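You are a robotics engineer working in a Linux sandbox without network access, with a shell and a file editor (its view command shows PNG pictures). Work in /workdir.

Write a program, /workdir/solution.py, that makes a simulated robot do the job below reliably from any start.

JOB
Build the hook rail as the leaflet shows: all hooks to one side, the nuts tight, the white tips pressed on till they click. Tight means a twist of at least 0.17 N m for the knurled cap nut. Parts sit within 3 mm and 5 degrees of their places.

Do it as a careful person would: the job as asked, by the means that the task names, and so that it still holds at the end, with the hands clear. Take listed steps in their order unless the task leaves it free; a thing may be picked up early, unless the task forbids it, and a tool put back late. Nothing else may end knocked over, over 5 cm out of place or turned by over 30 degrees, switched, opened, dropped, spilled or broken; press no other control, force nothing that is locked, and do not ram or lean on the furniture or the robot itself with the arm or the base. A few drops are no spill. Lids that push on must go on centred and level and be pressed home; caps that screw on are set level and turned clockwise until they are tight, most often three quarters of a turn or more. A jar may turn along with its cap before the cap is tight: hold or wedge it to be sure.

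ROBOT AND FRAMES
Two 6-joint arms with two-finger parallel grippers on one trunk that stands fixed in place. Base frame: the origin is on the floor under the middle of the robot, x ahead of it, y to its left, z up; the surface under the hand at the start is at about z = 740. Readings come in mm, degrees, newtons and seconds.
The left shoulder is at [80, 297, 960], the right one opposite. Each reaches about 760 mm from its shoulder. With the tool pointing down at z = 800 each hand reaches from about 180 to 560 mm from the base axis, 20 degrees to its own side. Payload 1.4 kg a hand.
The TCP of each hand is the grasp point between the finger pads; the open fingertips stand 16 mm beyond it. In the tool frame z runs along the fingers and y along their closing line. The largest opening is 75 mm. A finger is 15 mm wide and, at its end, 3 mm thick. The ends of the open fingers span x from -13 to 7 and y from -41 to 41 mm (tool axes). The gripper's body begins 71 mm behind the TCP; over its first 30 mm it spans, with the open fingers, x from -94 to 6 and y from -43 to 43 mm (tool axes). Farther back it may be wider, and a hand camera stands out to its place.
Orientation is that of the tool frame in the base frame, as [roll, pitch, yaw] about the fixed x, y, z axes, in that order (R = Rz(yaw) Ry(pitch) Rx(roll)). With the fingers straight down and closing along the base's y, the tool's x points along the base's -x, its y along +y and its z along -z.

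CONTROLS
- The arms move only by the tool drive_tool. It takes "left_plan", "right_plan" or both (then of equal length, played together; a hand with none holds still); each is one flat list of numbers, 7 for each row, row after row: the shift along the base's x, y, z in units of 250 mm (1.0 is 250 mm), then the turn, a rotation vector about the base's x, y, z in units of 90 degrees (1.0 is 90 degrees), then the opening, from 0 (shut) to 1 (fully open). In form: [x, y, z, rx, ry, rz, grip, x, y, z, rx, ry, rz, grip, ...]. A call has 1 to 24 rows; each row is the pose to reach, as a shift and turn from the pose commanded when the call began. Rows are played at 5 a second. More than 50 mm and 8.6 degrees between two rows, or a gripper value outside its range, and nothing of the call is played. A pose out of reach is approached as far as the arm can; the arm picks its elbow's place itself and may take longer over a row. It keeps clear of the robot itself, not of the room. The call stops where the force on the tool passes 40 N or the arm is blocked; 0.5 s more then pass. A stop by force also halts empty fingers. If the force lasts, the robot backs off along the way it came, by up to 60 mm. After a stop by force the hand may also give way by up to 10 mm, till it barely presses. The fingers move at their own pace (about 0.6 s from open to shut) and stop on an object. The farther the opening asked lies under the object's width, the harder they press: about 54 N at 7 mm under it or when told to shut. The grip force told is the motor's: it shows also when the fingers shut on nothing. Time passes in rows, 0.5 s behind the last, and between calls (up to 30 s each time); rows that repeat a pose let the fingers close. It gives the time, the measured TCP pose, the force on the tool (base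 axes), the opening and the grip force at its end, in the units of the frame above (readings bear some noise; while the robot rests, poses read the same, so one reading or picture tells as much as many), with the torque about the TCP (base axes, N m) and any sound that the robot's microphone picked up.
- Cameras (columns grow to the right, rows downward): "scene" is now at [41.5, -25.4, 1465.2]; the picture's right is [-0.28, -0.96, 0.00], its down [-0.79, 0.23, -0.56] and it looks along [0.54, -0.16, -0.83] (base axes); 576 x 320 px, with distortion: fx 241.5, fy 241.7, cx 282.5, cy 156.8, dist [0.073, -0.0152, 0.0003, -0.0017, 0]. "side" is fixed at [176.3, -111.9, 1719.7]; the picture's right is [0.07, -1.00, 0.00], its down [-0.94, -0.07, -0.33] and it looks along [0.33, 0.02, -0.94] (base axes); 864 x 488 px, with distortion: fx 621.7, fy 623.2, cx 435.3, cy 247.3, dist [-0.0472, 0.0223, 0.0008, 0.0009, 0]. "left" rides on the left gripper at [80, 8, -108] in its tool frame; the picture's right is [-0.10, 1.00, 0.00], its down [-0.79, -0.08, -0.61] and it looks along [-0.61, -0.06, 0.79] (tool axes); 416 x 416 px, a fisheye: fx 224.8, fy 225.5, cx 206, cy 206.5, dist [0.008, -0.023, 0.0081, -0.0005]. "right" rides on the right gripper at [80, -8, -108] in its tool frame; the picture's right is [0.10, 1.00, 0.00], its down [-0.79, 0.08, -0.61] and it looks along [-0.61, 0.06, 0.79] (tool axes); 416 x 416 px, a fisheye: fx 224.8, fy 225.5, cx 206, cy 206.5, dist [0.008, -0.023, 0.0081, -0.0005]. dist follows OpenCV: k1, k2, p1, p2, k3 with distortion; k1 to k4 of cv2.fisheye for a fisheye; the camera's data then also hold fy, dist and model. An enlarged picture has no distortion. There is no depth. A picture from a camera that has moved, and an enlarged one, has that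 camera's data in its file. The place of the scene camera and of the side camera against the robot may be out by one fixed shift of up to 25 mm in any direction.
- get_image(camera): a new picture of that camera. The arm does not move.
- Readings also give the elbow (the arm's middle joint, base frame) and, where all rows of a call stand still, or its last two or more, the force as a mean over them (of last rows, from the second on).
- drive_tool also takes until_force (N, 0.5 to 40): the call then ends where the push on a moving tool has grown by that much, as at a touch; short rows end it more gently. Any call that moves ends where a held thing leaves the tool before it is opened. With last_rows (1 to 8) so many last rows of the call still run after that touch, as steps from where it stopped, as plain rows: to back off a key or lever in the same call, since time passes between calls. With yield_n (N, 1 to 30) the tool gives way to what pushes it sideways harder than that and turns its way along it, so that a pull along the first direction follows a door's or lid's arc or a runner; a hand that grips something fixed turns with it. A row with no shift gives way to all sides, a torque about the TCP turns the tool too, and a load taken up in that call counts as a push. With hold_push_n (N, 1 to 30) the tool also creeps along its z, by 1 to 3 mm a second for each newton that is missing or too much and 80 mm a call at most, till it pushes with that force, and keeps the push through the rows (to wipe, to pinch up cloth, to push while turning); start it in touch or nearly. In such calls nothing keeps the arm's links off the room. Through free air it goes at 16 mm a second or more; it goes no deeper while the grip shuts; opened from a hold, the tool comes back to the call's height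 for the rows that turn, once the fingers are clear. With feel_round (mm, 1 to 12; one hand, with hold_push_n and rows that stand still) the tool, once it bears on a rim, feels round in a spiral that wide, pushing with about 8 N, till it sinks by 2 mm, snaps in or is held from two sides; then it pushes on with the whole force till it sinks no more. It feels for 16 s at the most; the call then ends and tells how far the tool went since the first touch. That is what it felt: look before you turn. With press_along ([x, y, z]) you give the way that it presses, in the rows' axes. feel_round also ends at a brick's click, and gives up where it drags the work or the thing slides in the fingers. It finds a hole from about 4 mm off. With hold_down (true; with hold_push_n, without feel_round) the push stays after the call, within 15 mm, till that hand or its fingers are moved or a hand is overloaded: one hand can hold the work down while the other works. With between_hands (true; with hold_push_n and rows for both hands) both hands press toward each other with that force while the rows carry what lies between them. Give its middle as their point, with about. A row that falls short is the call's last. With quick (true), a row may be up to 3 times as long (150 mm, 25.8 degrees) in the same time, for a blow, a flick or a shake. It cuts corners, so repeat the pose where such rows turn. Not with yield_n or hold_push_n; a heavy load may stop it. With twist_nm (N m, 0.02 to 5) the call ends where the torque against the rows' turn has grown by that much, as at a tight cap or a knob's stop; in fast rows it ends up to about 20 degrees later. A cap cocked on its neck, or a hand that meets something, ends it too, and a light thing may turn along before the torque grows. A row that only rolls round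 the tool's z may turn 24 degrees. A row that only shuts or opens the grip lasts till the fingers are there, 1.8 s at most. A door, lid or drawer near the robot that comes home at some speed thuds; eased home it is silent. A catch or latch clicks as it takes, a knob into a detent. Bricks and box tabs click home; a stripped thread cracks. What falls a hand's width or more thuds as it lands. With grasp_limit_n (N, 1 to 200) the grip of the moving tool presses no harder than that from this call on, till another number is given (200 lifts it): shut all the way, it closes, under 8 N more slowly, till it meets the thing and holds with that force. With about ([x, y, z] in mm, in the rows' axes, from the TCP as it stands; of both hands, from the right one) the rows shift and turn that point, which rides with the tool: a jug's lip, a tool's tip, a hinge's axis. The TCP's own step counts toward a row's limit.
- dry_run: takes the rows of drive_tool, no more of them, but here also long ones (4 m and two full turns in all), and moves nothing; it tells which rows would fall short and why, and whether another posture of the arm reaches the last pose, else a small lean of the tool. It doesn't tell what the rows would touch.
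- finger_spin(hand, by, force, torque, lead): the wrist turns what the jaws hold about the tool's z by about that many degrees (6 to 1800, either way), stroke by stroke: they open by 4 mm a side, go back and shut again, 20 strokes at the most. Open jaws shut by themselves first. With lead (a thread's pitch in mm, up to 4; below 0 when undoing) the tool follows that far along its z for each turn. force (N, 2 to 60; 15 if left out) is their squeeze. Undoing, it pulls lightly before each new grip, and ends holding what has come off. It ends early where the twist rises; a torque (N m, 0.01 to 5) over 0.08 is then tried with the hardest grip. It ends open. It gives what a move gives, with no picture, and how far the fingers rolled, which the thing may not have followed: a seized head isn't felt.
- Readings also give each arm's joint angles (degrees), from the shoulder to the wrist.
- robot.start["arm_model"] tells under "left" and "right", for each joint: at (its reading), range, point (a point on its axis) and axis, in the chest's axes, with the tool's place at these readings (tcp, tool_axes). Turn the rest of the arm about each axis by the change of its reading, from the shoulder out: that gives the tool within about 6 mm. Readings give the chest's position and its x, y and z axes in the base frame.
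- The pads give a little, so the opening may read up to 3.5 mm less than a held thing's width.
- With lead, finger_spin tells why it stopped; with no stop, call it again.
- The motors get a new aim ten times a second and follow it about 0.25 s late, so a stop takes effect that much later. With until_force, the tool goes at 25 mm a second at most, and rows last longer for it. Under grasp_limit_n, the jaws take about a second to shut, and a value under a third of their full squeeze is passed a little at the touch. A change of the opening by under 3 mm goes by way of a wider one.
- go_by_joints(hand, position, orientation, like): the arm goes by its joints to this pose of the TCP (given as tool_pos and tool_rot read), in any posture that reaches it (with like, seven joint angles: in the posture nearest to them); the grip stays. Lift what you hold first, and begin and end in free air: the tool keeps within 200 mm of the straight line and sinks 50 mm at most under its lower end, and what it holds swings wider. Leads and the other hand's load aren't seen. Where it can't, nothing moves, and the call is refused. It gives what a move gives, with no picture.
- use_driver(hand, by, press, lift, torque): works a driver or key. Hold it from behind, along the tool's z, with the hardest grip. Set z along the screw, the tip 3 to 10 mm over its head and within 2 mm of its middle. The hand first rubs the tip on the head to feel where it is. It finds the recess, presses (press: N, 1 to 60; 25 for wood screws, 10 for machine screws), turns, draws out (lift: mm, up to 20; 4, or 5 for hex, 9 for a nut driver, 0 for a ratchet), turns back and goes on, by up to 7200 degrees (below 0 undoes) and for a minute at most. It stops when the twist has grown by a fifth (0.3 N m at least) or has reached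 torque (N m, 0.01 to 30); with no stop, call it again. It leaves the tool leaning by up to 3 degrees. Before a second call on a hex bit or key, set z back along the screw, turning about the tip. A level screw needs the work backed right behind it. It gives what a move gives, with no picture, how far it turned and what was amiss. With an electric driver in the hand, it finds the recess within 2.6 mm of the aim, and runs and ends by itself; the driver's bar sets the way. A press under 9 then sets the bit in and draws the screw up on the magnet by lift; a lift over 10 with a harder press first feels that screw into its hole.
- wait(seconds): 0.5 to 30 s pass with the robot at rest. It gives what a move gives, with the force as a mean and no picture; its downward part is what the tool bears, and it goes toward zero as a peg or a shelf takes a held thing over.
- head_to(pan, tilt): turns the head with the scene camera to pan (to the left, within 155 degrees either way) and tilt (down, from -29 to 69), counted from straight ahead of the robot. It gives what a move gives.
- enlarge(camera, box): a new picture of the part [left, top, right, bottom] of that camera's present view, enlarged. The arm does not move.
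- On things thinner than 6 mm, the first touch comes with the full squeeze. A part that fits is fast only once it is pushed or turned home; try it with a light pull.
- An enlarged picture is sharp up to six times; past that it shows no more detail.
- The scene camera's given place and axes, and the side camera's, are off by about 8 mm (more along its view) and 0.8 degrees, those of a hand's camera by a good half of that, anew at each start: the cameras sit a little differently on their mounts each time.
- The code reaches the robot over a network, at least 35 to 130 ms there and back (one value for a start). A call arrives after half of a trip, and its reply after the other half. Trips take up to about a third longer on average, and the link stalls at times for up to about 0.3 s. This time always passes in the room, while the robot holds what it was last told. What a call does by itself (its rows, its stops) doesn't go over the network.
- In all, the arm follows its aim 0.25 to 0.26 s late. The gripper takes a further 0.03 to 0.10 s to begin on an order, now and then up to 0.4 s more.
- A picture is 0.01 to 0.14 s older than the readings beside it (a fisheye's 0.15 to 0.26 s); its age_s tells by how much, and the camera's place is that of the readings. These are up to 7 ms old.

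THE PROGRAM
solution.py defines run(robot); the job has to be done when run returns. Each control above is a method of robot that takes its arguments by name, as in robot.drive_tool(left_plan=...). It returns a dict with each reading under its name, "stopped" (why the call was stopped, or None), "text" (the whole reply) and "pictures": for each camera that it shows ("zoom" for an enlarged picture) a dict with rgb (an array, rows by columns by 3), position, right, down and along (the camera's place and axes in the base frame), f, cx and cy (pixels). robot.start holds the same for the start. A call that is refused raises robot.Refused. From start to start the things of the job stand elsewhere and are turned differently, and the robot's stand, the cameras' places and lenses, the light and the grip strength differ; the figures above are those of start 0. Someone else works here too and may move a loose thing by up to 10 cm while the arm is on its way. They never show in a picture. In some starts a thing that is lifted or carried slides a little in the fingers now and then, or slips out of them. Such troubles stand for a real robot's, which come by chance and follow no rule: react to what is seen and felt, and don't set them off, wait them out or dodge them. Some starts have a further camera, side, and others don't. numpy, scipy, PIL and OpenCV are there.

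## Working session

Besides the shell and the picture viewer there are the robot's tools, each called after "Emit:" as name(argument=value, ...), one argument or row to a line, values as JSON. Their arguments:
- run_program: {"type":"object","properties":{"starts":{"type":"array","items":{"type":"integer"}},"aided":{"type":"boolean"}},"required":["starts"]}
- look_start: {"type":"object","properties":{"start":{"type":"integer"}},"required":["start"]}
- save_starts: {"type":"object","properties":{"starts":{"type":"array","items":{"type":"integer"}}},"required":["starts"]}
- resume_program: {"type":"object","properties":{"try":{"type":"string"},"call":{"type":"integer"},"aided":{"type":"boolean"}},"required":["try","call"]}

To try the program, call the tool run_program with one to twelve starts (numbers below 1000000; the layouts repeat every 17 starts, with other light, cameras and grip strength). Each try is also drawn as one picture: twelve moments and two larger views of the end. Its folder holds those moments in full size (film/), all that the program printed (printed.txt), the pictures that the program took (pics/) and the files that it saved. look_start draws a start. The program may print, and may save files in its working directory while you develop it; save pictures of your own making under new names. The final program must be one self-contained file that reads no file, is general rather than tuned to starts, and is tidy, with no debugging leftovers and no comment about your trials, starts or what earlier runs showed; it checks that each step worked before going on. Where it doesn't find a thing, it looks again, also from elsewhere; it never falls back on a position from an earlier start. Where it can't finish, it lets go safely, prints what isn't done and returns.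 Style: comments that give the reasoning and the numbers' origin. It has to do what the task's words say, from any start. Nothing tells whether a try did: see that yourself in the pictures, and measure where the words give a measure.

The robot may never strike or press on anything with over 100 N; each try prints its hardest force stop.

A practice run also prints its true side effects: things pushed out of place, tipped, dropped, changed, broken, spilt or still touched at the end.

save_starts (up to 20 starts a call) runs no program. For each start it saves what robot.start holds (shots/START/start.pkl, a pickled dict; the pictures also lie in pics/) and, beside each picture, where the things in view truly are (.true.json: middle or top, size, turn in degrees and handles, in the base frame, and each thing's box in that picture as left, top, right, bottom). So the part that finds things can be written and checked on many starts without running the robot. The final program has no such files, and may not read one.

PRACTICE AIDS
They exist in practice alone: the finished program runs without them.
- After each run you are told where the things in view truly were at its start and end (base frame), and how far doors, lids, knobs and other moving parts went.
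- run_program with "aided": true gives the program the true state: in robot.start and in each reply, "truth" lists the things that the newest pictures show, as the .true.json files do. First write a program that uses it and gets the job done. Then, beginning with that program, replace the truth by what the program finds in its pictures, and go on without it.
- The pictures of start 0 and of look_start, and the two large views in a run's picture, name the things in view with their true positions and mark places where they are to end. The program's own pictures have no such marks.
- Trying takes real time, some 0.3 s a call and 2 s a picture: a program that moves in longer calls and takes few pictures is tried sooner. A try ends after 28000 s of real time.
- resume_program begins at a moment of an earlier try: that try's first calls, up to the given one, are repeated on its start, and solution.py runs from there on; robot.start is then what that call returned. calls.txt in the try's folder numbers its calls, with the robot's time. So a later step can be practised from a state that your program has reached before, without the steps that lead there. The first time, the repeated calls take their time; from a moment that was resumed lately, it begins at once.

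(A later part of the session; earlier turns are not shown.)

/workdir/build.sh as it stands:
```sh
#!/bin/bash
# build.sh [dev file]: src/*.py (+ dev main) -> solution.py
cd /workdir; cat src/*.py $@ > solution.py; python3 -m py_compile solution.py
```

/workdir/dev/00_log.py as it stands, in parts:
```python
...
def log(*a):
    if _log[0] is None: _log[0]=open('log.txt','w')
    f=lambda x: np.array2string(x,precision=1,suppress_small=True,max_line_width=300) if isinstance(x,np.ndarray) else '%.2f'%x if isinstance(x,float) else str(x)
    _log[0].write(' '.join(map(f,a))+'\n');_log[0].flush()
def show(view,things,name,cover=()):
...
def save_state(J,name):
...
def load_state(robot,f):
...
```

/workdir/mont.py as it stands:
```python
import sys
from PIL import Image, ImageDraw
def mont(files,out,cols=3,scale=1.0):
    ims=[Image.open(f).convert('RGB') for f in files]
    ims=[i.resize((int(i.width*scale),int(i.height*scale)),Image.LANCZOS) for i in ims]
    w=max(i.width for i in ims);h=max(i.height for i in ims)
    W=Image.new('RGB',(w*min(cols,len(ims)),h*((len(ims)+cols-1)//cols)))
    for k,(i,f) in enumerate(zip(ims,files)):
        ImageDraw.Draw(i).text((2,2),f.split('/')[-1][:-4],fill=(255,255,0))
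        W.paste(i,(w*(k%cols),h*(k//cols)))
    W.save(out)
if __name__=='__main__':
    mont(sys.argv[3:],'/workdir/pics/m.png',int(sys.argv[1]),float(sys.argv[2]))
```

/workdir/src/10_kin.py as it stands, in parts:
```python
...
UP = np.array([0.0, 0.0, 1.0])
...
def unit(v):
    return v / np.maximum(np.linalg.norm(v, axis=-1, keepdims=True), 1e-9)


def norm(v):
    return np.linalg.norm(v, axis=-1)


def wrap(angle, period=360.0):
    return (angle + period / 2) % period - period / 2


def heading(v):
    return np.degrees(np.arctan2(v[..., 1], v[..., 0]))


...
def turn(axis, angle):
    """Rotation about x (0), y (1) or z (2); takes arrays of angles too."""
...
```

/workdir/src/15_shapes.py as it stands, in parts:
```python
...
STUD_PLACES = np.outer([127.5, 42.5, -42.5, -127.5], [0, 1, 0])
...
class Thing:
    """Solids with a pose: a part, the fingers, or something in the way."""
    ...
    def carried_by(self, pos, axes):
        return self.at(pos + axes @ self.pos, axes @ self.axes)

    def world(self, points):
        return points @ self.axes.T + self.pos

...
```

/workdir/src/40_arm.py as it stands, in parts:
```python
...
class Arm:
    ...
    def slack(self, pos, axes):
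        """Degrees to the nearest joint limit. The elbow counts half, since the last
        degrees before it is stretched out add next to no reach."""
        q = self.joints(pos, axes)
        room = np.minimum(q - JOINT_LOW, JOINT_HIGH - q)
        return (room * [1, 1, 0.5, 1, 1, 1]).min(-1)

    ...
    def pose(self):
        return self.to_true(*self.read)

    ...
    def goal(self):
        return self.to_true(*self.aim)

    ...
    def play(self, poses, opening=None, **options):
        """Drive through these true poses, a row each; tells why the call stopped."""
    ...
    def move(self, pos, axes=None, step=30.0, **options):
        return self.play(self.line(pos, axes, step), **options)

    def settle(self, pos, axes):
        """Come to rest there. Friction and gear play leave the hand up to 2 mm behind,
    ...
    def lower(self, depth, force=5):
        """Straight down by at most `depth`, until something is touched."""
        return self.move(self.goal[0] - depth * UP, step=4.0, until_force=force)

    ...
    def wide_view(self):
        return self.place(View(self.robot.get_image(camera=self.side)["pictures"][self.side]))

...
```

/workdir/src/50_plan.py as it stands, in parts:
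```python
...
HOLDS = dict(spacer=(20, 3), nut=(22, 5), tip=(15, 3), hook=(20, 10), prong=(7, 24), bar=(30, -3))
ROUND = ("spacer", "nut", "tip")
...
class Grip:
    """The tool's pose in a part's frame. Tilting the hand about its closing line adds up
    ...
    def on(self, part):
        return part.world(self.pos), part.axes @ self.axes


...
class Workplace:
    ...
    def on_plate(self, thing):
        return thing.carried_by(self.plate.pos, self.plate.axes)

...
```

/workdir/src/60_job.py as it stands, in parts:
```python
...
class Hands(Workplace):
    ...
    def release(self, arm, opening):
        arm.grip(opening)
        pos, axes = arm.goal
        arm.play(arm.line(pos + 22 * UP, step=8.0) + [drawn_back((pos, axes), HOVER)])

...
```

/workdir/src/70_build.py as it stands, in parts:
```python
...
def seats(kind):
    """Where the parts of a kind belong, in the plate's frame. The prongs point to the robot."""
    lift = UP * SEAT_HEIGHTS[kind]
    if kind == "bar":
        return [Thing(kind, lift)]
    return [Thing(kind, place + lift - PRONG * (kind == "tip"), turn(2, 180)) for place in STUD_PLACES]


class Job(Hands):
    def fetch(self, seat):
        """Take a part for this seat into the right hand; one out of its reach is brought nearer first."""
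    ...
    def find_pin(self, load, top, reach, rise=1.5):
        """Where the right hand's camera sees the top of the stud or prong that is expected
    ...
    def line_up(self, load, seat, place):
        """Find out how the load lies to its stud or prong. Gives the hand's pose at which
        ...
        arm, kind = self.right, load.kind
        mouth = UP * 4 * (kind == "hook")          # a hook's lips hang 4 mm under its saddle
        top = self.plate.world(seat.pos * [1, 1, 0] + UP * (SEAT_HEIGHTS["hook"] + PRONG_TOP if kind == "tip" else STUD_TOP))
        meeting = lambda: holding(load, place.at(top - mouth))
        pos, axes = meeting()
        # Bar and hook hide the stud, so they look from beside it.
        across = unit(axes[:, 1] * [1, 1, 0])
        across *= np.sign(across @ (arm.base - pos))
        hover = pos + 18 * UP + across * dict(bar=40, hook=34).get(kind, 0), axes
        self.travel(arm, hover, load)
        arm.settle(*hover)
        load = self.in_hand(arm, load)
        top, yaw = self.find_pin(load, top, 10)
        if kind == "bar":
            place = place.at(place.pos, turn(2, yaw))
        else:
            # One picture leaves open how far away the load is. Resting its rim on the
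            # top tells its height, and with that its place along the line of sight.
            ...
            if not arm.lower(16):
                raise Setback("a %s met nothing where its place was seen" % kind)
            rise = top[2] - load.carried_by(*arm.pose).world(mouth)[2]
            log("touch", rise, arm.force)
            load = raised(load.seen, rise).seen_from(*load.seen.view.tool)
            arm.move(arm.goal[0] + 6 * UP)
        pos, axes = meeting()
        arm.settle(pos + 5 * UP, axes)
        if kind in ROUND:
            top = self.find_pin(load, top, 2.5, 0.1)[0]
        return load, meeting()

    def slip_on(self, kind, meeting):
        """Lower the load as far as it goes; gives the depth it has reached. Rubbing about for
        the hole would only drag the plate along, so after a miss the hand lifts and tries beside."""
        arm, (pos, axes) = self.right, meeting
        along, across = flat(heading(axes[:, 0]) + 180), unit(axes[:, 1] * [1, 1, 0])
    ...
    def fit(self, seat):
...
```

```bash
cd /workdir && cut -c1-1200 runs/015_start1/log.txt; tail -3 runs/015_start1/calls.txt
```

```text
== fetch hook 0 150 0.00 [ 473.9 -575.2  740. ] -179.07 476.00
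  settle [ 0.9 -0.8  0.5] [ 0.1  0.3 -0.3]
look hook [ 4.   3.1 -0.7] [ 4.   3.4 -0.1] -0.36 0.52
  settle [ 1.  -0.7  1.1] [ 0.2  0.4 -0.1]
look hook [ 1.3 -0.8 -0.6] [ 0.5 -0.9 -1.4] -2.27 0.40
shut 18.40 [ 3.  -3.1  3. ] [ 1.  -0.6  0.5]
held 18.40 [ 0.1 -0.1  0.9] [ 0.8  0.1 -1.9] 0.46
  settle [ 0.1 -0.4  0.2] [ 0.  -0.  -0.1]
held 18.40 [-0.3 -0.1  0.3] [ 0.3 -0.5 -0.5] 0.49
pin [-0.1  0.   0.2] 0.71
touch -0.33 [-0.2  0.9  0.9]
  settle [ 1.1 -0.6 -1. ] [ 0.  -0.1  0.1]
peck 0 0 depth 21.59 [-0.7  0.3] [-2.3  1.1  1.1]
shake 21.67 [-1.2  0.3] [-2.2  0.6  1.4]
shake 24.19 [-1.1  0.6] [-0.9 -0.6 -0.9]
STATE hook 521.60 call 25 {'drive_tool': [20, 52.9], 'enlarge': [5, 6.0]}
== fetch nut 0 0.00 0.00 [ 232.3 -191.4  740. ] 20.93 521.60
  settle [0.  0.8 1.5] [0.1 0.1 0. ]
look nut [ 2.8 -1.4  0.1] [ 2.9 -1.4  0. ] 0.00 0.55
  settle [-0.5 -0.7  1.5] [-0.   0.2 -0.2]
look nut [-0.1  0.2  0.3] [-0.2  0.   0.3] 0.00 0.65
shut 20.70 [0.  0.  0.5] [-0.1 -0.2 -0.4]
held 20.70 [-0.4  0.3 -0.4] [-0.1  0.6 -0. ] 0.58
  settle [ 0.2 -0.6  1.1] [ 0.1 -0.2 -0. ]
held 20.70 [ 0.3 -0.1 -0.5] [ 1.4  0.3 -0.1] 0.57
pin [-0.6 -1.  -0.9] 0.62
touch -1.18 [-2.2 -0.2  1.1]
  settle [-0.3 -2.1 -2.1] [-0.2  0.1 -0.2]
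pin [0. 0. 0.] 0.00
Traceback (most recent call last):
  File "solution.py", line 1464, in run
    J.fit(seats('nut')[1]);save_state(J,'nut')
    ~~~~~^^^^^^^^^^^^^^^^^
  File "solution.py", line 1400, in fit
    load, meeting = self.line_up(load, seat, place)
                    ~~~~~~~~~~~~^^^^^^^^^^^^^^^^^^^
  File "solution.py", line 1366, in line_up
    top = self.find_pin(load, top, 2.5, 0.1)[0]
          ~~~~~~~~~~~~~^^^^^^^^^^^^^^^^^^^^^
  File "solution.py", line 1331, in find_pin
    raise Setback("the place for a %s is not in sight" % load.kind)
<run_path>.Setback: the place for a nut is not in sight

299 549.2 s drive_tool
300 552.2 s drive_tool
301 552.3 s enlarge
```

```bash
cd /workdir && ls runs/015_start1/*.jpg | wc -l; python3 mont.py 4 0.75 runs/015_start1/v*.jpg
```

```text
11
```

View /workdir/pics/m.png

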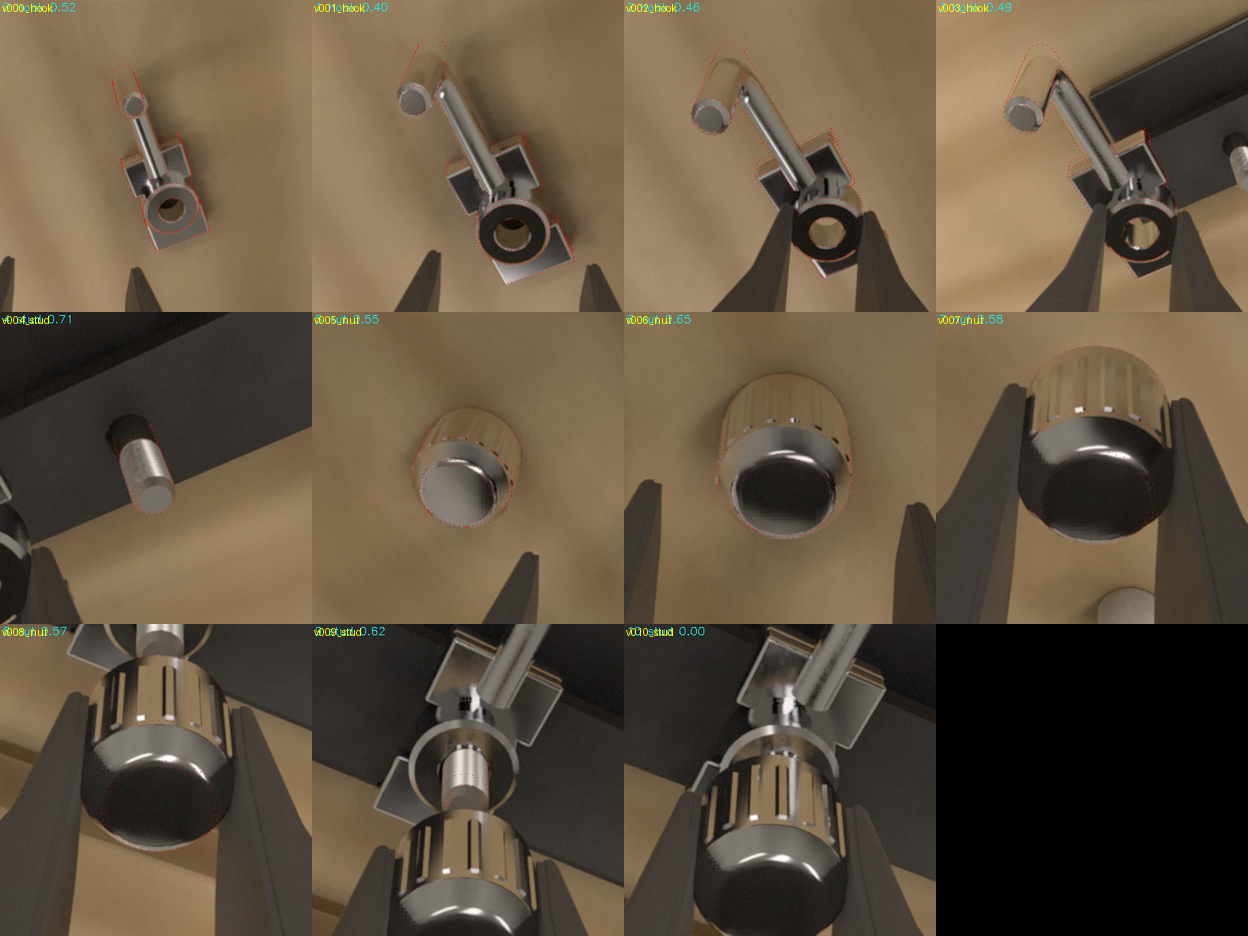

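```bash
cd /workdir && cat > /tmp/sub.py <<'E'
def sub(f,a,b):
    f='/workdir/'+f;s=open(f).read();assert s.count(a)==1,(f,a,s.count(a));open(f,'w').write(s.replace(a,b))
E
cp /tmp/sub.py sub.py; python3 - <<'E'
from sub import sub
sub('src/70_build.py','''        hover = pos + 18 * UP + across * dict(bar=40, hook=34).get(kind, 0), axes
''','''        if kind in ROUND:
            # The pin has to show under the near side of the load.
            to_camera = pos + 18 * UP + axes @ arm.mount[0] - top
            hidden = HOLDS[kind][0] / 2 + 7 - 18 * norm(to_camera[:2]) / to_camera[2]
            hover = pos + 18 * UP - max(hidden, 0) * unit(to_camera * [1, 1, 0]), axes
        else:
            hover = pos + 18 * UP + across * (40 if kind == "bar" else 34), axes
''')
sub('src/70_build.py','''        if kind in ROUND:
            top = self.find_pin(load, top, 2.5, 0.1)[0]
''','')
E
cat > dev/e5.py <<'E'

def run(robot):
    J=load_state(robot,'/workdir/runs/015_start1/hook.pkl');a=J.right
    try:
        J.fit(seats('nut')[1]);save_state(J,'nut')
        grip,load,meet=J.last
        r=robot.get_image(camera='right');log(r.get('truth'))
        nut=load.carried_by(*a.pose)
        centre=J.plate.world(STUD_PLACES[1])
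        log('nut at',nut.pos,'stud',centre)
        yaw0=heading(nut.pos-a.base)
        for tilt in range(0,36,5):
            g=Grip('nut',tilt);yaws=yaw0+np.arange(130,-131,-5)
            ok=a.slack(nut.pos+turn(2,yaws)@g.pos,turn(2,yaws)@g.axes)>5
            log(tilt,''.join('#' if o else '.' for o in ok))
        start=a.goal;z=nut.pos[2];c=nut.pos
        def at(angle,down):
            R=turn(2,angle);return c+R@(start[0]-c)-down*UP,R@start[1]
        def st(tag,why): log(tag,'z %.2f'%(a.pose[0][2]-start[0][2]),'yaw %.0f'%wrap(heading(a.pose[1][:,1])-heading(start[1][:,1])),a.force,np.round(a.moment,2).tolist(),a.width,why and why[:120],[l for l in a.reply['text'].split('\n') if 'ound' in l or 'heard' in l])
        st('begin',None)
        for k in range(1,5): st('turn',a.play([at(-24*(k-1)-8*j,1) for j in (1,2,3)],twist_nm=.3))
        log(a.reply['text'][:900])
        for n in range(12):
            dz=start[0][2]-a.pose[0][2]
            a.grip(34)
            a.play([at(y,dz) for y in np.linspace(-96,96,10)[1:]],quick=True);a.settle(*at(96,dz))
            a.grip(0);st('shut',None)
            why=a.play([at(y,dz+1+(96-y)/360*1.25) for y in np.arange(88,-97,-8)],twist_nm=.3);st('stroke %d'%n,why)
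            if why: break
        save_state(J,'turned')
        r=robot.get_image(camera='right');log([t for t in r.get('truth') if 'nut' in t['name']])
    except Exception:
        import traceback;log(traceback.format_exc())
E
./build.sh dev/00_log.py dev/e5.py
```

```text
(no output)
```

Emit:
resume_program(
  try="015_start1",
  call=282,
  aided=true,
)

```text
start 1: the program ran to its end; ended at 713 s after 84 calls; force stops 0; side effects: hr hook0 is still touched; hr nut3 is still touched; picture: runs/016_start1/film.png
truly, at the start (base frame, mm): wall plate middle [407.0, -201.0, 768.0], turned -89.0 degrees; face bar middle [483.0, -127.0, 757.0], turned -89.0 degrees; rail spacer middle [433.0, 20.0, 748.0], turned -17.0 degrees; rail hook middle [242.0, -442.0, 760.0], turned 63.0 degrees; rail spacer middle [548.0, -53.0, 748.0], turned -172.0 degrees; rail hook middle [492.0, -555.0, 760.0], turned -179.0 degrees; rail spacer middle [303.0, 52.0, 748.0], turned -90.0 degrees; rail hook middle [408.0, -443.0, 760.0], turned 168.0 degrees; rail spacer middle [470.0, 80.0, 748.0], turned 111.0 degrees; rail hook middle [239.0, -350.0, 760.0], turned -34.0 degrees; knurled cap nut middle [241.0, -71.0, 751.0], turned 38.0 degrees; hook tip middle [295.0, -113.0, 748.0], turned -74.0 degrees; knurled cap nut middle [600.0, 71.0, 751.0], turned -148.0 degrees; hook tip middle [190.0, -32.0, 748.0], turned -166.0 degrees; knurled cap nut middle [380.0, 220.0, 751.0], turned 11.0 degrees; hook tip middle [221.0, -525.0, 748.0], turned -110.0 degrees
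truly, at the end (base frame, mm): wall plate middle [411.0, -211.0, 768.0], turned -90.0 degrees; face bar middle [411.0, -211.0, 767.0], turned -90.0 degrees; rail hook middle [396.0, -168.0, 786.0], turned -91.0 degrees; rail hook middle [396.0, -338.0, 786.0], turned -89.0 degrees; rail hook middle [395.0, -253.0, 786.0], turned -90.0 degrees; rail hook middle [395.0, -83.0, 786.0], turned -90.0 degrees; knurled cap nut middle [241.0, -71.0, 751.0], turned 38.0 degrees; hook tip middle [295.0, -113.0, 748.0], turned -74.0 degrees; knurled cap nut middle [600.0, 71.0, 751.0], turned -148.0 degrees; hook tip middle [190.0, -32.0, 748.0], turned -166.0 degrees; knurled cap nut middle [380.0, 220.0, 751.0], turned 11.0 degrees; hook tip middle [221.0, -525.0, 748.0], turned -110.0 degrees; knurled cap nut middle [411.0, -168.0, 793.0], turned -54.0 degrees; hook tip middle [328.0, -259.0, 748.0], turned 96.0 degrees; bar rest middle [483.0, -127.0, 747.0], turned -89.0 degrees; hook rail leaflet middle [715.0, -255.0, 873.0], turned -92.0 degrees
```

```bash
cd /workdir; cut -c1-1500 runs/016_start1/log.txt; tail -3 runs/016_start1/calls.txt
```

```text
== fetch nut 0 0.00 0.00 [ 232.3 -191.4  740. ] 20.93 521.60
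  settle [-0.1  0.8  1.4] [0.1 0.1 0. ]
look nut [ 2.8 -1.6  0.4] [ 3.  -1.5  0.1] 0.00 0.58
  settle [ 0.2 -0.3  0.7] [-0.   0.2 -0.2]
look nut [-0.3 -0.1  0.5] [-0.2 -0.   0.3] 0.00 0.67
shut 20.70 [-0.4 -0.8  0.1] [-0.5 -0.2 -0.7]
held 20.70 [-0.2  0.2 -1. ] [ 0.4 -1.  -0. ] 0.63
  settle [ 0.1 -0.3  1.1] [-0.  -0.1 -0. ]
held 20.70 [ 0.2 -0.  -0.4] [ 0.1 -0.6 -0. ] 0.63
pin [-0.  -0.2  1.1] 0.95
touch -0.27 [-0.2 -0.3  0.3]
  settle [-0.3 -0.8 -1.4] [-0.1  0.2 -0.1]
peck 0 0 depth 6.64 [-0.6  0.5] [-2.3 -1.2 -0.8]
STATE nut 553.70 call 19 {'drive_tool': [14, 38.400000000000006], 'enlarge': [5, 6.0]}
[{'name': 'wall plate', 'centre': [407.0, -201.0, 768.0], 'size': [340.0, 60.0, 56.0], 'yaw': -89.0, 'tilt': 0, 'foot_top_z': [740.0, 796.0]}, {'name': 'face bar', 'centre': [408.0, -201.0, 767.0], 'size': [340.0, 30.0, 6.0], 'yaw': -89.0, 'tilt': 0, 'foot_top_z': [764.0, 770.0]}, {'name': 'rail hook', 'centre': [391.0, -158.0, 786.0], 'size': [22.0, 70.0, 40.0], 'yaw': -90.0, 'tilt': 0, 'foot_top_z': [766.0, 806.0]}, {'name': 'rail hook', 'centre': [394.0, -329.0, 786.0], 'size': [22.0, 70.0, 40.0], 'yaw': -88.0, 'tilt': 0, 'foot_top_z': [766.0, 806.0]}, {'name': 'rail hook', 'centre': [393.0, -243.0, 786.0], 'size': [22.0, 70.0, 40.0], 'yaw': -89.0, 'tilt': 0, 'foot_top_z': [766.0, 806.0]}, {'name': 'rail hook', 'centre': [390.0, -73.0, 786.0], 'size': [22.0, 70.0, 40.0], 'yaw': -90.0, 'tilt': 0, 'foot_top_z': [766.0, 806.0]}, {'name': 'knurled cap nut', 'centre': [241.0, -71.0, 751.0], 'size': [22.0, 22.0, 22.0], 'yaw': 38.0, 'tilt': 0, 'foot_top_z': [740.0, 762.0]}, {'name': 'hook tip', 'centre': [295.0, -113.0, 748.0], 'size': [15.0, 15.0, 16.0], 'yaw': -74.0, 'tilt': 0, 'foot_top_z': [740.0, 756.0]}, {'name': 'knurled cap nut', 'centre': [600.0, 71.0, 751.0], 'size':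 [22.0, 22.0, 22.0], 'yaw': -148.0, 'tilt': 0, 'foot_top_z': [740.0, 762.0]}, {'name': 'hook tip', 'centre': [190.0, -32.0, 748.0], 'size': [15.0, 15.0, 16.0], 'yaw': -166.0, 'tilt': 0, 'foot_top_z': [740.0, 756.0]}, {'name': 'knurled cap nut', 'centre': [380.0, 220.0, 751.0], 'size': [22.0, 22.0, 22.0], 'ya
nut at [ 389.8 -160.8  787.5] stud [ 390.5 -161.1  737. ]
0 ...################################################..
5 ...###############################################...
10 ....##############################################...
15 ....#############################################....
20 .....###########################################.....
25 ......##########################################.....
30 ......#########################################......
35 .......########################################......
begin z 0.08 yaw 0 [-2.3 -1.2 -0.8] [-0.03, -0.01, 0.0] 20.70 None []
turn z -0.32 yaw -24 [1.4 3.  3.7] [-0.43, -0.09, 0.06] 20.70 None []
turn z -0.53 yaw -48 [3.3 2.6 3.2] [-0.33, 0.22, 0.03] 20.70 None []
turn z -0.36 yaw -72 [3.  2.3 1.5] [-0.39, 0.24, 0.02] 20.70 None []
turn z -0.44 yaw -96 [3.1 1.7 1.4] [-0.21, 0.25, 0.02] 20.70 None []
time_s: 558.6
left_tool_pos: [82.3, 559.4, 1019.4]
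left_tool_rot: [179.9, 0.1, -95.0]
left_wrist_force: [0.2, 0.6, 0.2]
left_moment: [-0.02, 0.01, 0.03]
left_width: 75.1
left_finger_force: 0.1
left_joint angles: [-85.0, 7.5, 0.0, 87.5, 84.8, 90.1, -0.1]
left_elbow: [65.0, 354.1, 1221.8]
right_tool_pos: [403.9, -156.6, 809.9]
right_tool_rot: [176.0, -2.0, 106.0]
right_wrist_force: [3.1, 1.7, 1.4]
right_moment: [-0.21, 0.25, 0.02]
right_width: 20.7
right_finger_force: 50.1
right_joint angles: [14.9, 28.6, 0.0, 109.9, 37.6, 87.9, 89.1]
right_elbow: [201.0, -262.0, 1191.9]
right joints allow a turn about the tool's z of: [20.0, -220.0]
chest position: [-0.1, 0.1, 960.0]
chest axes: [[1.0, 0.0, 0.0], [0.0, 1.0, -0.0001], [0.0, 0.0001, 1.0]]
head pan, tilt: [-12.1, 60.0]
  settle [-0.6  0.3 -1.2] [0.2 0.1 0. ]
shut z -2.10 yaw 96 [-2.  -1.2 -0.6] [0.02, -0.01, 0.01] 20.10 None []
stroke 0 z -3.13 yaw -96 [3.8 1.  0.1] [-0.28, 0.23, 0.03] 20.10 None []
  settle [ 0.1 -1.  -0.2] [ 0.1  0.1 -0.1]
shut z -3.23 yaw 96 [ 1.5 -0.8 -0.5] [-0.06, 0.13, -0.01] 20.40 None []
stroke 1 z -4.76 yaw -96 [4.1 2.2 5.4] [-0.43, 0.3, 0.04] 20.70 None []
  settle [ 0.6 -0.1  0.3] [0.1 0.1 0. ]
shut z -4.39 yaw 96 [ 0.3 -0.5  0. ] [-0.08, 0.04, -0.03] 20.70 None []
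stroke 2 z -5.93 yaw -96 [ 0.3  1.4 -0.5] [-0.14, 0.19, 0.07] 21.10 None []
  settle [0.2 0.3 0.7] [0.1 0.  0. ]
shut z -5.32 yaw 96 [0.5 0.3 2.1] [-0.04, 0.18, -0.02] 20.70 None []
stroke 3 z -7.13 yaw -96 [ 3.6 -0.5  4. ] [-0.15, 0.24, 0.06] 20.70 None []
  settle [0.2 0.4 0.1] [0.1 0.  0. ]
shut z -6.99 yaw 96 [0.4 0.9 0. ] [-0.12, 0.18, -0.02] 20.10 None []
stroke 4 z -8.52 yaw -96 [3.3 0.7 4.2] [-0.37, 0.28, 0.03] 20.10 None []
  settle [-0.9 -0.5 -1.2] [-0.1  0.2 -0.1]
shut z -9.37 yaw 96 [-0.8 -1.4 -1.2] [-0.17, 0.02, -0.02] 20.70 None []
stroke 5 z -10.73 yaw -96 [4.  2.1 0.8] [-0.35, 0.22, -0.01] 20.70 None []
  settle [ 0.2 -0.1 -0.4] [ 0.1 -0.1 -0.1]
shut z -10.99 yaw 96 [ 0.2  0.4 -0.5] [-0.11, 0.08, -0.01] 20.70 None []
stroke 6 z -12.80 yaw -96 [3.3 0.3 1.7] [-0.17, 0.25, 0.05] 21.10 None []
  settle [-1.4  0.7  0.1] [-0.1  0.   0.1]
shut z -12.67 yaw 96 [-0.6 -0.9 -0.5] [-0.01, 0.16, 0.02] 19.70 None []
stroke 7 z -14.49 yaw -96 [1.  0.1 3.4] [-0.17, 0.26, 0.07] 19.70 None []
  settle [ 0.2  1.  -0. ] [ 0. -0.  0.]
shut z -13.96 yaw 96 [ 1.8  1.3 -0.2] [-0.05, 0.16, -0.05] 20.10 None []
stroke 8 z -15.84 yaw -96 [0.2 0.9 1.4] [-0.36, 0.19, 0.04] 20.10 None []
  settle [0.1 3.1 1.2] [ 0.9 -0.  -0.3]
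shut z -14.69 yaw 96 [1.2 1.5 1.7] [-0.09, 0.27, -0.03] 20.40 None []
stroke 9 z -17.01 yaw -96 [ 0.9 -0.2  3.4] [-0.13, 0.25, 0.05] 20.70 None []
  settle [-1.7 10.6 -1. ] [2.5 0.6 0.1]
shut z -18.14 yaw 96 [-2.9  5.7  6.7] [-0.07, -0.02, -0.01] 0.00 None []
stroke 10 z -16.17 yaw -97 [ 5.5  1.8 -0.1] [-0.02, 0.02, 0.03] 0.00 None []
  settle [ 4.7  3.9 -0.6] [ 1.3 -1.1  0.7]
shut z -17.90 yaw 97 [-1.9  4.1  3.5] [0.08, 0.1, 0.0] 0.00 None []
Traceback (most recent call last):
  File "solution.py", line 1484, in run
    why=a.play([at(y,dz+1+(96-y)/360*1.25) for y in np.arange(88,-97,-8)],twist_nm=.3);st('stroke %d'%n,why)
  File "solution.py", line 692, in play
    self.note(self.robot.drive_tool(**{self.side + "_plan": rows.ravel().tolist()}, **options))
              ~~~~~~~~~~~~~~~~~~~~~^^^^^^^^^^^^^^^^^^^^^^^^^^^^^^^^^^^^^^^^^^^^^^^^^^^^^^^^^^^
  File "solution.py", line 1455, in g
    t=time.time();r=f(**a);e=s.T.setdefault(k,[0,0]);e[0]+=1;e[1]+=round(time.time()-t,1);s.n+=1;return r
                    ~^^^^^
Refused: row 1 steps farther than a row can; nothing moved

363 708.4 s drive_tool
364 711.4 s drive_tool
365 712.4 s drive_tool
```

```bash
cd /workdir; grep "wall plate" runs/016_start1/log.txt | tr '}' '\n' | grep -i "nut\|rest\|leaf" | cut -c1-260; ls runs/016_start1 runs/016_start1/film; cat runs/016_start1/printed.txt | head
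```

```text
, {'name': 'knurled cap nut', 'centre': [241.0, -71.0, 751.0], 'size': [22.0, 22.0, 22.0], 'yaw': 38.0, 'tilt': 0, 'foot_top_z': [740.0, 762.0]
, {'name': 'knurled cap nut', 'centre': [600.0, 71.0, 751.0], 'size': [22.0, 22.0, 22.0], 'yaw': -148.0, 'tilt': 0, 'foot_top_z': [740.0, 762.0]
, {'name': 'knurled cap nut', 'centre': [380.0, 220.0, 751.0], 'size': [22.0, 22.0, 22.0], 'yaw': 11.0, 'tilt': 0, 'foot_top_z': [740.0, 762.0]
, {'name': 'knurled cap nut', 'centre': [407.0, -158.0, 801.0], 'size': [22.0, 22.0, 22.0], 'yaw': -76.0, 'tilt': 0, 'foot_top_z': [789.0, 812.0]
, {'name': 'bar rest', 'centre': [483.0, -127.0, 747.0], 'size': [182.0, 48.0, 14.0], 'yaw': -89.0, 'tilt': 0, 'foot_top_z': [740.0, 754.0]
, {'name': 'hook rail leaflet', 'centre': [715.0, -255.0, 873.0], 'size': [420.0, 193.0, 265.0], 'yaw': -92.0, 'tilt': 0, 'foot_top_z': [740.0, 1005.0]
runs/016_start1:
calls.txt
film
film.png
log.txt
nut.pkl
pics
printed.txt
solution.py
v000_nut.jpg
v000_nut.pkl
v001_nut.jpg
v001_nut.pkl
v002_nut.jpg
v002_nut.pkl
v003_nut.jpg
v003_nut.pkl
v004_stud.jpg
v004_stud.pkl

runs/016_start1/film:
00_475s.png
01_502s.png
02_502s.png
03_529s.png
04_557s.png
05_588s.png
06_588s.png
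07_624s.png
08_657s.png
09_693s.png
10_693s.png
11_713s.png
```

View /workdir/runs/016_start1/film.png

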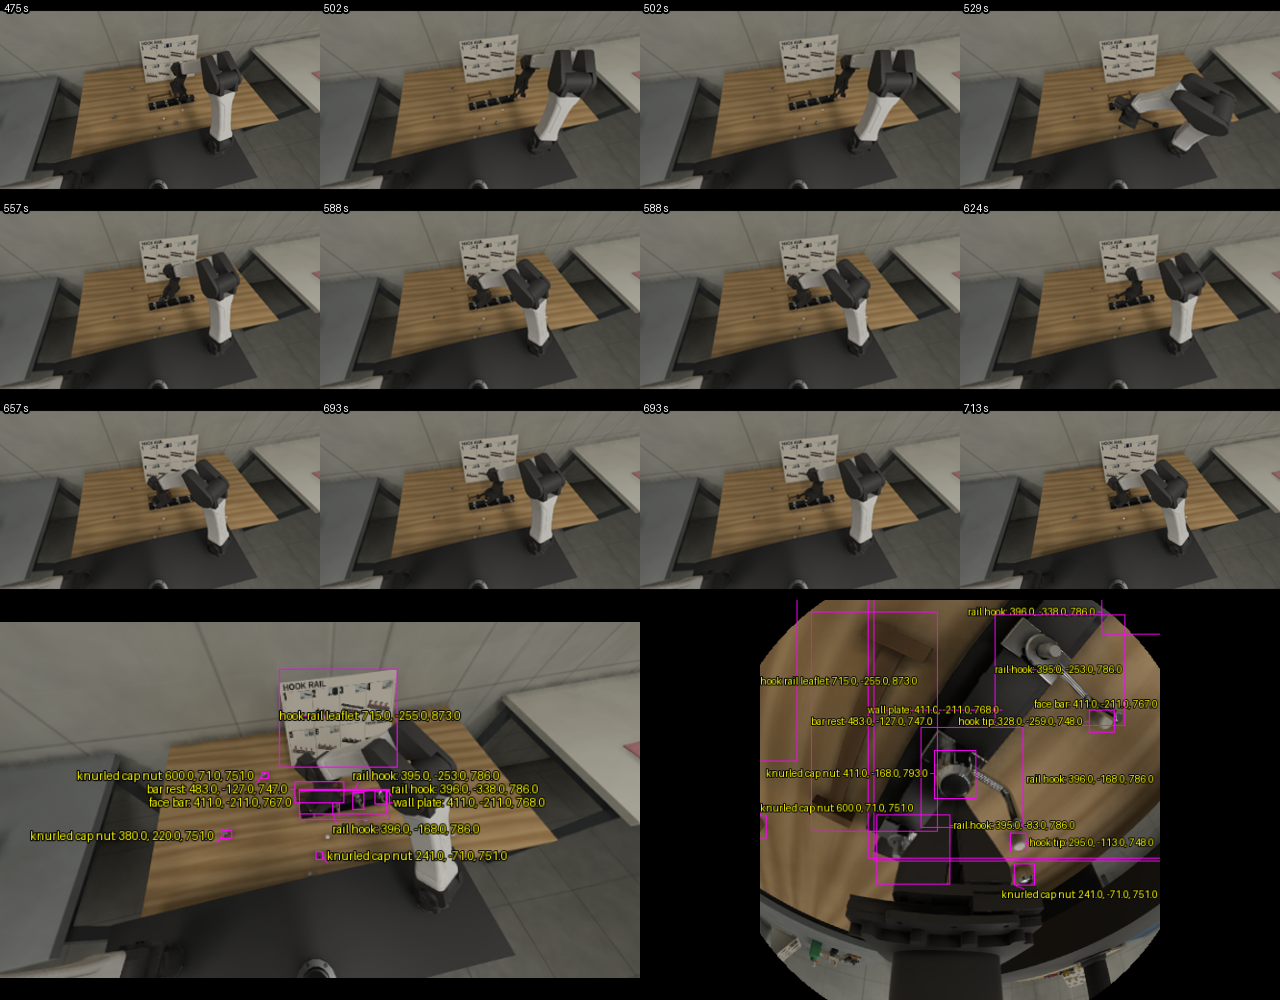

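```bash
cd /workdir
cat > dev/e5.py <<'E'

def truth(robot,names,near):
    r=robot.get_image(camera='right')
    return [(t['name'][-5:],t['centre'],t['yaw'],t['tilt']) for t in r.get('truth',[]) if any(n in t['name'] for n in names) and (t['centre'][2]>near)]
def run(robot):
    J=load_state(robot,'/workdir/runs/016_start1/nut.pkl');a=J.right
    try:
        grip,load,meet=J.last
        c=load.carried_by(*a.pose).pos;z0=a.pose[0][2];c[:2]=load.carried_by(*a.goal).pos[:2]
        g=Grip('nut',0);yaw0=heading(c-a.base);done=0
        def at(angle,turned): return g.on(Thing('nut',c-UP*turned/360*1.25,turn(2,yaw0+angle)))
        def st(tag,why): log(tag,'t %.0f z %.2f'%(a.reply['time_s'],a.pose[0][2]-z0),'yaw %.1f'%wrap(heading(a.pose[1][:,1])-90-yaw0),a.force,np.round(a.moment,2).tolist(),a.width,why and why[:150],{k:v for k,v in a.reply.items() if 'sound' in k or 'heard' in k})
        st('begin',None);here=wrap(heading(a.pose[1][:,1])-90-yaw0);stops=0
        for n in range(14):
            a.grip(38)
            a.play([at(y,done) for y in np.linspace(here,102,10)[1:]]+[at(102,done)],quick=True)
            a.grip(0);st('shut',None)
            if n<7: why=a.play([at(y,done+102-y) for y in np.linspace(102,-102,13)[1:]],twist_nm=.2,quick=True)
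            else: why=a.play([at(y,done+102-y) for y in np.linspace(102,-102,25)[1:]],twist_nm=.2)
            st('stroke %d'%n,why)
            here=wrap(heading(a.pose[1][:,1])-90-yaw0);done+=102-here
            log('   ',round(done),truth(robot,['nut','plate'],765))
            if why: break
        save_state(J,'turned');log(a.reply['text'][:200],a.reply['text'][-400:])
        for k in range(12):
            why=a.play([at(here-2.5*(k+1),done)]);st('more',why)
            log('   ',truth(robot,['nut','plate'],765), [l for l in a.reply['text'].split('\n') if not l.startswith(('left','right','chest','head','time'))])
    except Exception:
        import traceback;log(traceback.format_exc())
E
./build.sh dev/00_log.py dev/e5.py
```

```text
(no output)
```

Emit:
resume_program(
  try="016_start1",
  call=301,
  aided=true,
)

```text
start 1: the program ran to its end; ended at 661 s after 79 calls; force stops 0; side effects: hr nut3 is still touched; picture: runs/017_start1/film.png
truly, at the start (base frame, mm): wall plate middle [407.0, -201.0, 768.0], turned -89.0 degrees; face bar middle [483.0, -127.0, 757.0], turned -89.0 degrees; rail spacer middle [433.0, 20.0, 748.0], turned -17.0 degrees; rail hook middle [242.0, -442.0, 760.0], turned 63.0 degrees; rail spacer middle [548.0, -53.0, 748.0], turned -172.0 degrees; rail hook middle [492.0, -555.0, 760.0], turned -179.0 degrees; rail spacer middle [303.0, 52.0, 748.0], turned -90.0 degrees; rail hook middle [408.0, -443.0, 760.0], turned 168.0 degrees; rail spacer middle [470.0, 80.0, 748.0], turned 111.0 degrees; rail hook middle [239.0, -350.0, 760.0], turned -34.0 degrees; knurled cap nut middle [241.0, -71.0, 751.0], turned 38.0 degrees; hook tip middle [295.0, -113.0, 748.0], turned -74.0 degrees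; knurled cap nut middle [600.0, 71.0, 751.0], turned -148.0 degrees; hook tip middle [190.0, -32.0, 748.0], turned -166.0 degrees; knurled cap nut middle [380.0, 220.0, 751.0], turned 11.0 degrees; hook tip middle [221.0, -525.0, 748.0], turned -110.0 degrees
truly, at the end (base frame, mm): wall plate middle [413.0, -201.0, 768.0], turned -91.0 degrees; face bar middle [413.0, -202.0, 767.0], turned -91.0 degrees; rail hook middle [398.0, -158.0, 786.0], turned -92.0 degrees; rail hook middle [394.0, -329.0, 786.0], turned -90.0 degrees; rail hook middle [396.0, -244.0, 786.0], turned -91.0 degrees; rail hook middle [400.0, -73.0, 786.0], turned -92.0 degrees; knurled cap nut middle [241.0, -71.0, 751.0], turned 38.0 degrees; hook tip middle [295.0, -113.0, 748.0], turned -74.0 degrees; knurled cap nut middle [600.0, 71.0, 751.0], turned -148.0 degrees; hook tip middle [190.0, -32.0, 748.0], turned -166.0 degrees; knurled cap nut middle [380.0, 220.0, 751.0], turned 11.0 degrees; hook tip middle [221.0, -525.0, 748.0], turned -110.0 degrees; knurled cap nut middle [414.0, -158.0, 793.0], turned -99.0 degrees; hook tip middle [328.0, -259.0, 748.0], turned 96.0 degrees; bar rest middle [483.0, -127.0, 747.0], turned -89.0 degrees; hook rail leaflet middle [715.0, -255.0, 873.0], turned -92.0 degrees
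```

```bash
cd /workdir; cut -c1-300 runs/017_start1/log.txt
```

```text
begin t 554 z 0.00 yaw -2.0 [0.6 0.3 0.5] [-0.01, -0.01, -0.03] 20.70 None {}
shut t 558 z 1.48 yaw 101.9 [0.7 0.3 0.4] [-0.03, 0.06, 0.0] 20.40 None {}
stroke 0 t 561 z -0.04 yaw -102.1 [ 3.9  2.3 -0.5] [-0.04, 0.17, 0.02] 20.40 None {}
    204 [('plate', [408.0, -200.0, 768.0], -89.0, 0), ('p nut', [407.0, -158.0, 800.0], 81.0, 0)]
shut t 566 z -0.05 yaw 101.8 [2.4 1.9 0. ] [-0.12, 0.21, 0.03] 20.70 None {}
stroke 1 t 569 z -1.40 yaw -101.7 [3.3 2.2 0.3] [-0.27, 0.14, 0.02] 20.70 None {}
    408 [('plate', [408.0, -200.0, 768.0], -89.0, 1), ('p nut', [407.0, -158.0, 800.0], -123.0, 1)]
shut t 574 z -1.37 yaw 102.0 [1.5 0.1 0.3] [-0.11, 0.0, 0.01] 20.40 None {}
stroke 2 t 577 z -2.59 yaw -101.9 [ 4.   1.5 -0.8] [-0.06, 0.1, 0.05] 20.40 None {}
    612 [('plate', [408.0, -200.0, 768.0], -89.0, 0), ('p nut', [407.0, -158.0, 799.0], 31.0, 0)]
shut t 582 z -2.02 yaw 101.9 [ 1.9  0.2 -0.1] [0.05, 0.17, -0.03] 20.70 None {}
stroke 3 t 585 z -3.28 yaw -101.9 [ 3.5  2.5 -0.5] [-0.23, 0.15, 0.05] 20.70 None {}
    815 [('plate', [407.0, -200.0, 768.0], -89.0, 0), ('p nut', [406.0, -158.0, 798.0], -175.0, 1)]
shut t 590 z -1.85 yaw 101.9 [ 2.5  1.5 -0.2] [-0.07, 0.09, 0.0] 20.70 None {}
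stroke 4 t 594 z -3.35 yaw -101.7 [ 2.3  1.8 -0.1] [-0.14, 0.02, 0.02] 20.70 None {}
    1019 [('plate', [407.0, -200.0, 768.0], -89.0, 0), ('p nut', [407.0, -158.0, 797.0], -17.0, 0)]
shut t 598 z -3.20 yaw 102.2 [ 0.  -0.4  0.1] [-0.06, 0.13, 0.01] 20.70 None {}
stroke 5 t 601 z -4.65 yaw -102.0 [-1.3  2.2  0.4] [-0.19, 0.02, 0.0] 20.70 None {}
    1223 [('plate', [407.0, -200.0, 768.0], -89.0, 0), ('p nut', [406.0, -157.0, 797.0], 137.0, 0)]
shut t 606 z -4.13 yaw 102.0 [2.6 1.8 0.2] [-0.26, 0.14, -0.03] 20.70 None {}
stroke 6 t 609 z -5.25 yaw -101.7 [1.4 3.3 0.9] [-0.16, 0.03, 0.05] 20.40 None {}
    1427 [('plate', [408.0, -200.0, 768.0], -89.0, 0), ('p nut', [407.0, -157.0, 796.0], -64.0, 0)]
shut t 614 z -4.31 yaw 101.9 [-1.4 -1.4  1. ] [-0.03, 0.0, 0.01] 20.70 None {}
stroke 7 t 620 z -5.49 yaw -101.9 [3.  2.9 0.1] [-0.17, 0.12, 0.02] 20.40 None {}
    1631 [('plate', [408.0, -200.0, 768.0], -89.0, 0), ('p nut', [407.0, -157.0, 795.0], 87.0, 0)]
shut t 624 z -4.84 yaw 102.1 [3.2 2.  0.2] [-0.11, 0.17, 0.03] 20.70 None {}
stroke 8 t 630 z -6.28 yaw -101.7 [3.5 4.1 0.1] [-0.27, 0.12, 0.01] 20.70 None {}
    1834 [('plate', [408.0, -200.0, 768.0], -90.0, 0), ('p nut', [408.0, -157.0, 794.0], -117.0, 0)]
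shut t 635 z -5.22 yaw 101.9 [ 1.6  1.9 -0.7] [-0.03, 0.03, 0.03] 20.70 None {}
stroke 9 t 640 z -6.24 yaw -102.0 [ 3.5  2.4 -0.1] [-0.17, 0.12, -0.02] 20.70 None {}
    2038 [('plate', [409.0, -199.0, 768.0], -90.0, 0), ('p nut', [408.0, -157.0, 794.0], 38.0, 0)]
shut t 646 z -6.48 yaw 102.1 [1.1 0.6 0.3] [-0.21, 0.07, 0.0] 21.10 None {}
stroke 10 t 650 z -7.65 yaw -21.1 [-2.1 -0.5  0.2] [0.03, -0.16, -0.06] 20.70 stopped in row 16 (right hand): the torque grew by the amount asked; the commanded pose is now the measured one {}
    2161 [('plate', [409.0, -199.0, 768.0], -90.0, 0), ('p nut', [409.0, -157.0, 793.0], -86.0, 0)]
STATE turned 650.00 call 44 {'drive_tool': [44, 146.70000000000002]}
time_s: 650.0
left_tool_pos: [82.3, 559.3, 1019.4]
left_tool_rot: [179.9, 0.1, -95.0]
left_wrist_force: [-0.6, -0.5, -1.2]
left_moment: [0.0, 0.01, -0.03]
left_width: 75.1
left_finger_force: 0.1
left_ t_joint angles: [20.7, 38.3, 0.0, 94.7, 43.1, 90.1, 17.9]
right_elbow: [232.1, -235.1, 1167.0]
right joints allow a turn about the tool's z of: [100.0, -140.0]
chest position: [-0.1, 0.1, 960.0]
chest axes: [[1.0, 0.0, 0.0], [0.0, 1.0, 0.0], [0.0, 0.0, 1.0]]
head pan, tilt: [-12.1, 60.0]
stopped in row 16 (right hand): the torque grew by the amount asked; the commanded pose is now the measured one
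more t 651 z -7.24 yaw -22.0 [-3.9  0.5  0.3] [-0.15, -0.1, 0.13] 20.70 None {}
    [('plate', [410.0, -199.0, 768.0], -90.0, 0), ('p nut', [410.0, -157.0, 793.0], -86.0, 0)] []
more t 652 z -7.00 yaw -24.1 [ 2.1  4.6 -0.2] [-0.48, -0.06, 0.21] 20.70 None {}
    [('plate', [410.0, -199.0, 768.0], -90.0, 0), ('p nut', [410.0, -157.0, 793.0], -88.0, 0)] []
more t 653 z -7.04 yaw -26.3 [3.2 3.5 0.2] [-0.4, -0.02, 0.25] 20.70 None {}
    [('plate', [410.0, -199.0, 768.0], -90.0, 0), ('p nut', [410.0, -157.0, 793.0], -90.0, 0)] []
more t 654 z -7.07 yaw -28.5 [ 2.7  3.2 -0.3] [-0.52, -0.06, 0.29] 21.10 None {}
    [('plate', [410.0, -199.0, 768.0], -90.0, 0), ('p nut', [410.0, -157.0, 793.0], -92.0, 0)] []
more t 655 z -7.09 yaw -31.3 [5.6 3.6 0.5] [-0.44, 0.09, 0.26] 21.10 None {}
    [('plate', [413.0, -200.0, 768.0], -91.0, 0), ('p nut', [413.0, -157.0, 793.0], -94.0, 0)] []
more t 656 z -7.33 yaw -33.4 [-2.2  1.3  0.2] [-0.37, -0.05, 0.29] 21.10 None {}
    [('plate', [413.0, -200.0, 768.0], -91.0, 0), ('p nut', [414.0, -158.0, 793.0], -96.0, 0)] []
more t 657 z -7.23 yaw -35.8 [ 2.9  4.  -0.4] [-0.6, -0.11, 0.32] 21.10 None {}
    [('plate', [414.0, -200.0, 768.0], -92.0, 0), ('p nut', [415.0, -158.0, 793.0], -98.0, 0)] []
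more t 658 z -7.17 yaw -38.2 [ 2.5  3.1 -0.6] [-0.51, -0.16, 0.35] 21.10 None {}
    [('plate', [414.0, -200.0, 768.0], -92.0, 0), ('p nut', [415.0, -158.0, 793.0], -99.0, 0)] []
more t 658 z -7.40 yaw -40.8 [4.  1.8 0.2] [-0.51, -0.08, 0.33] 20.70 None {}
    [('plate', [415.0, -201.0, 768.0], -92.0, 0), ('p nut', [416.0, -158.0, 793.0], -100.0, 0)] []
more t 659 z -7.38 yaw -44.3 [-1.3  1.7  0.1] [-0.34, -0.16, 0.12] 20.70 None {}
    [('plate', [413.0, -201.0, 768.0], -91.0, 0), ('p nut', [414.0, -158.0, 793.0], -99.0, 0)] []
more t 660 z -7.62 yaw -47.0 [-0.7  1.1  0. ] [-0.29, 0.01, 0.22] 20.40 None {}
    [('plate', [413.0, -201.0, 768.0], -91.0, 0), ('p nut', [414.0, -158.0, 793.0], -99.0, 0)] []
more t 661 z -7.37 yaw -49.3 [ 4.7  2.6 -0.3] [-0.4, -0.03, 0.21] 20.40 None {}
    [('plate', [413.0, -201.0, 768.0], -91.0, 0), ('p nut', [414.0, -158.0, 793.0], -99.0, 0)] []
```

```bash
cd /workdir
cat > dev/e5.py <<'E'

def truth(robot,names,near):
    r=robot.get_image(camera='right')
    return [(t['name'][-5:],t['centre'],t['yaw'],t['tilt']) for t in r.get('truth',[]) if any(n in t['name'] for n in names) and (t['centre'][2]>near)]
def extra(a): return [l for l in a.reply['text'].split('\n') if not l.startswith(('left','right','chest','head','time'))],[k for k in a.reply if not k.startswith(('left','right','chest','head','time'))]
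def run(robot):
    J=load_state(robot,'/workdir/runs/017_start1/turned.pkl');a=J.right
    try:
        J.release(a,38);J.fitted.append(J.on_plate(seats('nut')[1]))
        seat=seats('tip')[1]
        grip,load,place=J.fetch(seat)
        load,meet=J.line_up(load,seat,place)
        J.last=grip,load,Thing('stud',*meet);save_state(J,'over')
        a.lower(25,5)
        def st(tag,why): log(tag,'depth %.2f aim %.2f'%(meet[0][2]-a.pose[0][2],meet[0][2]-a.goal[0][2]),a.force,np.round(a.moment,2).tolist(),a.width,extra(a)[0],truth(robot,['tip','plate'],765))
        st('touch',None);save_state(J,'tip');log(extra(a))
        for k in range(14):
            st('push',a.move(a.goal[0]-1.2*UP))
            if a.force[2]>30: break
        show(a.wide_view(),[],'end')
    except Exception:
        import traceback;log(traceback.format_exc())
E
./build.sh dev/00_log.py dev/e5.py
```

```text
(no output)
```

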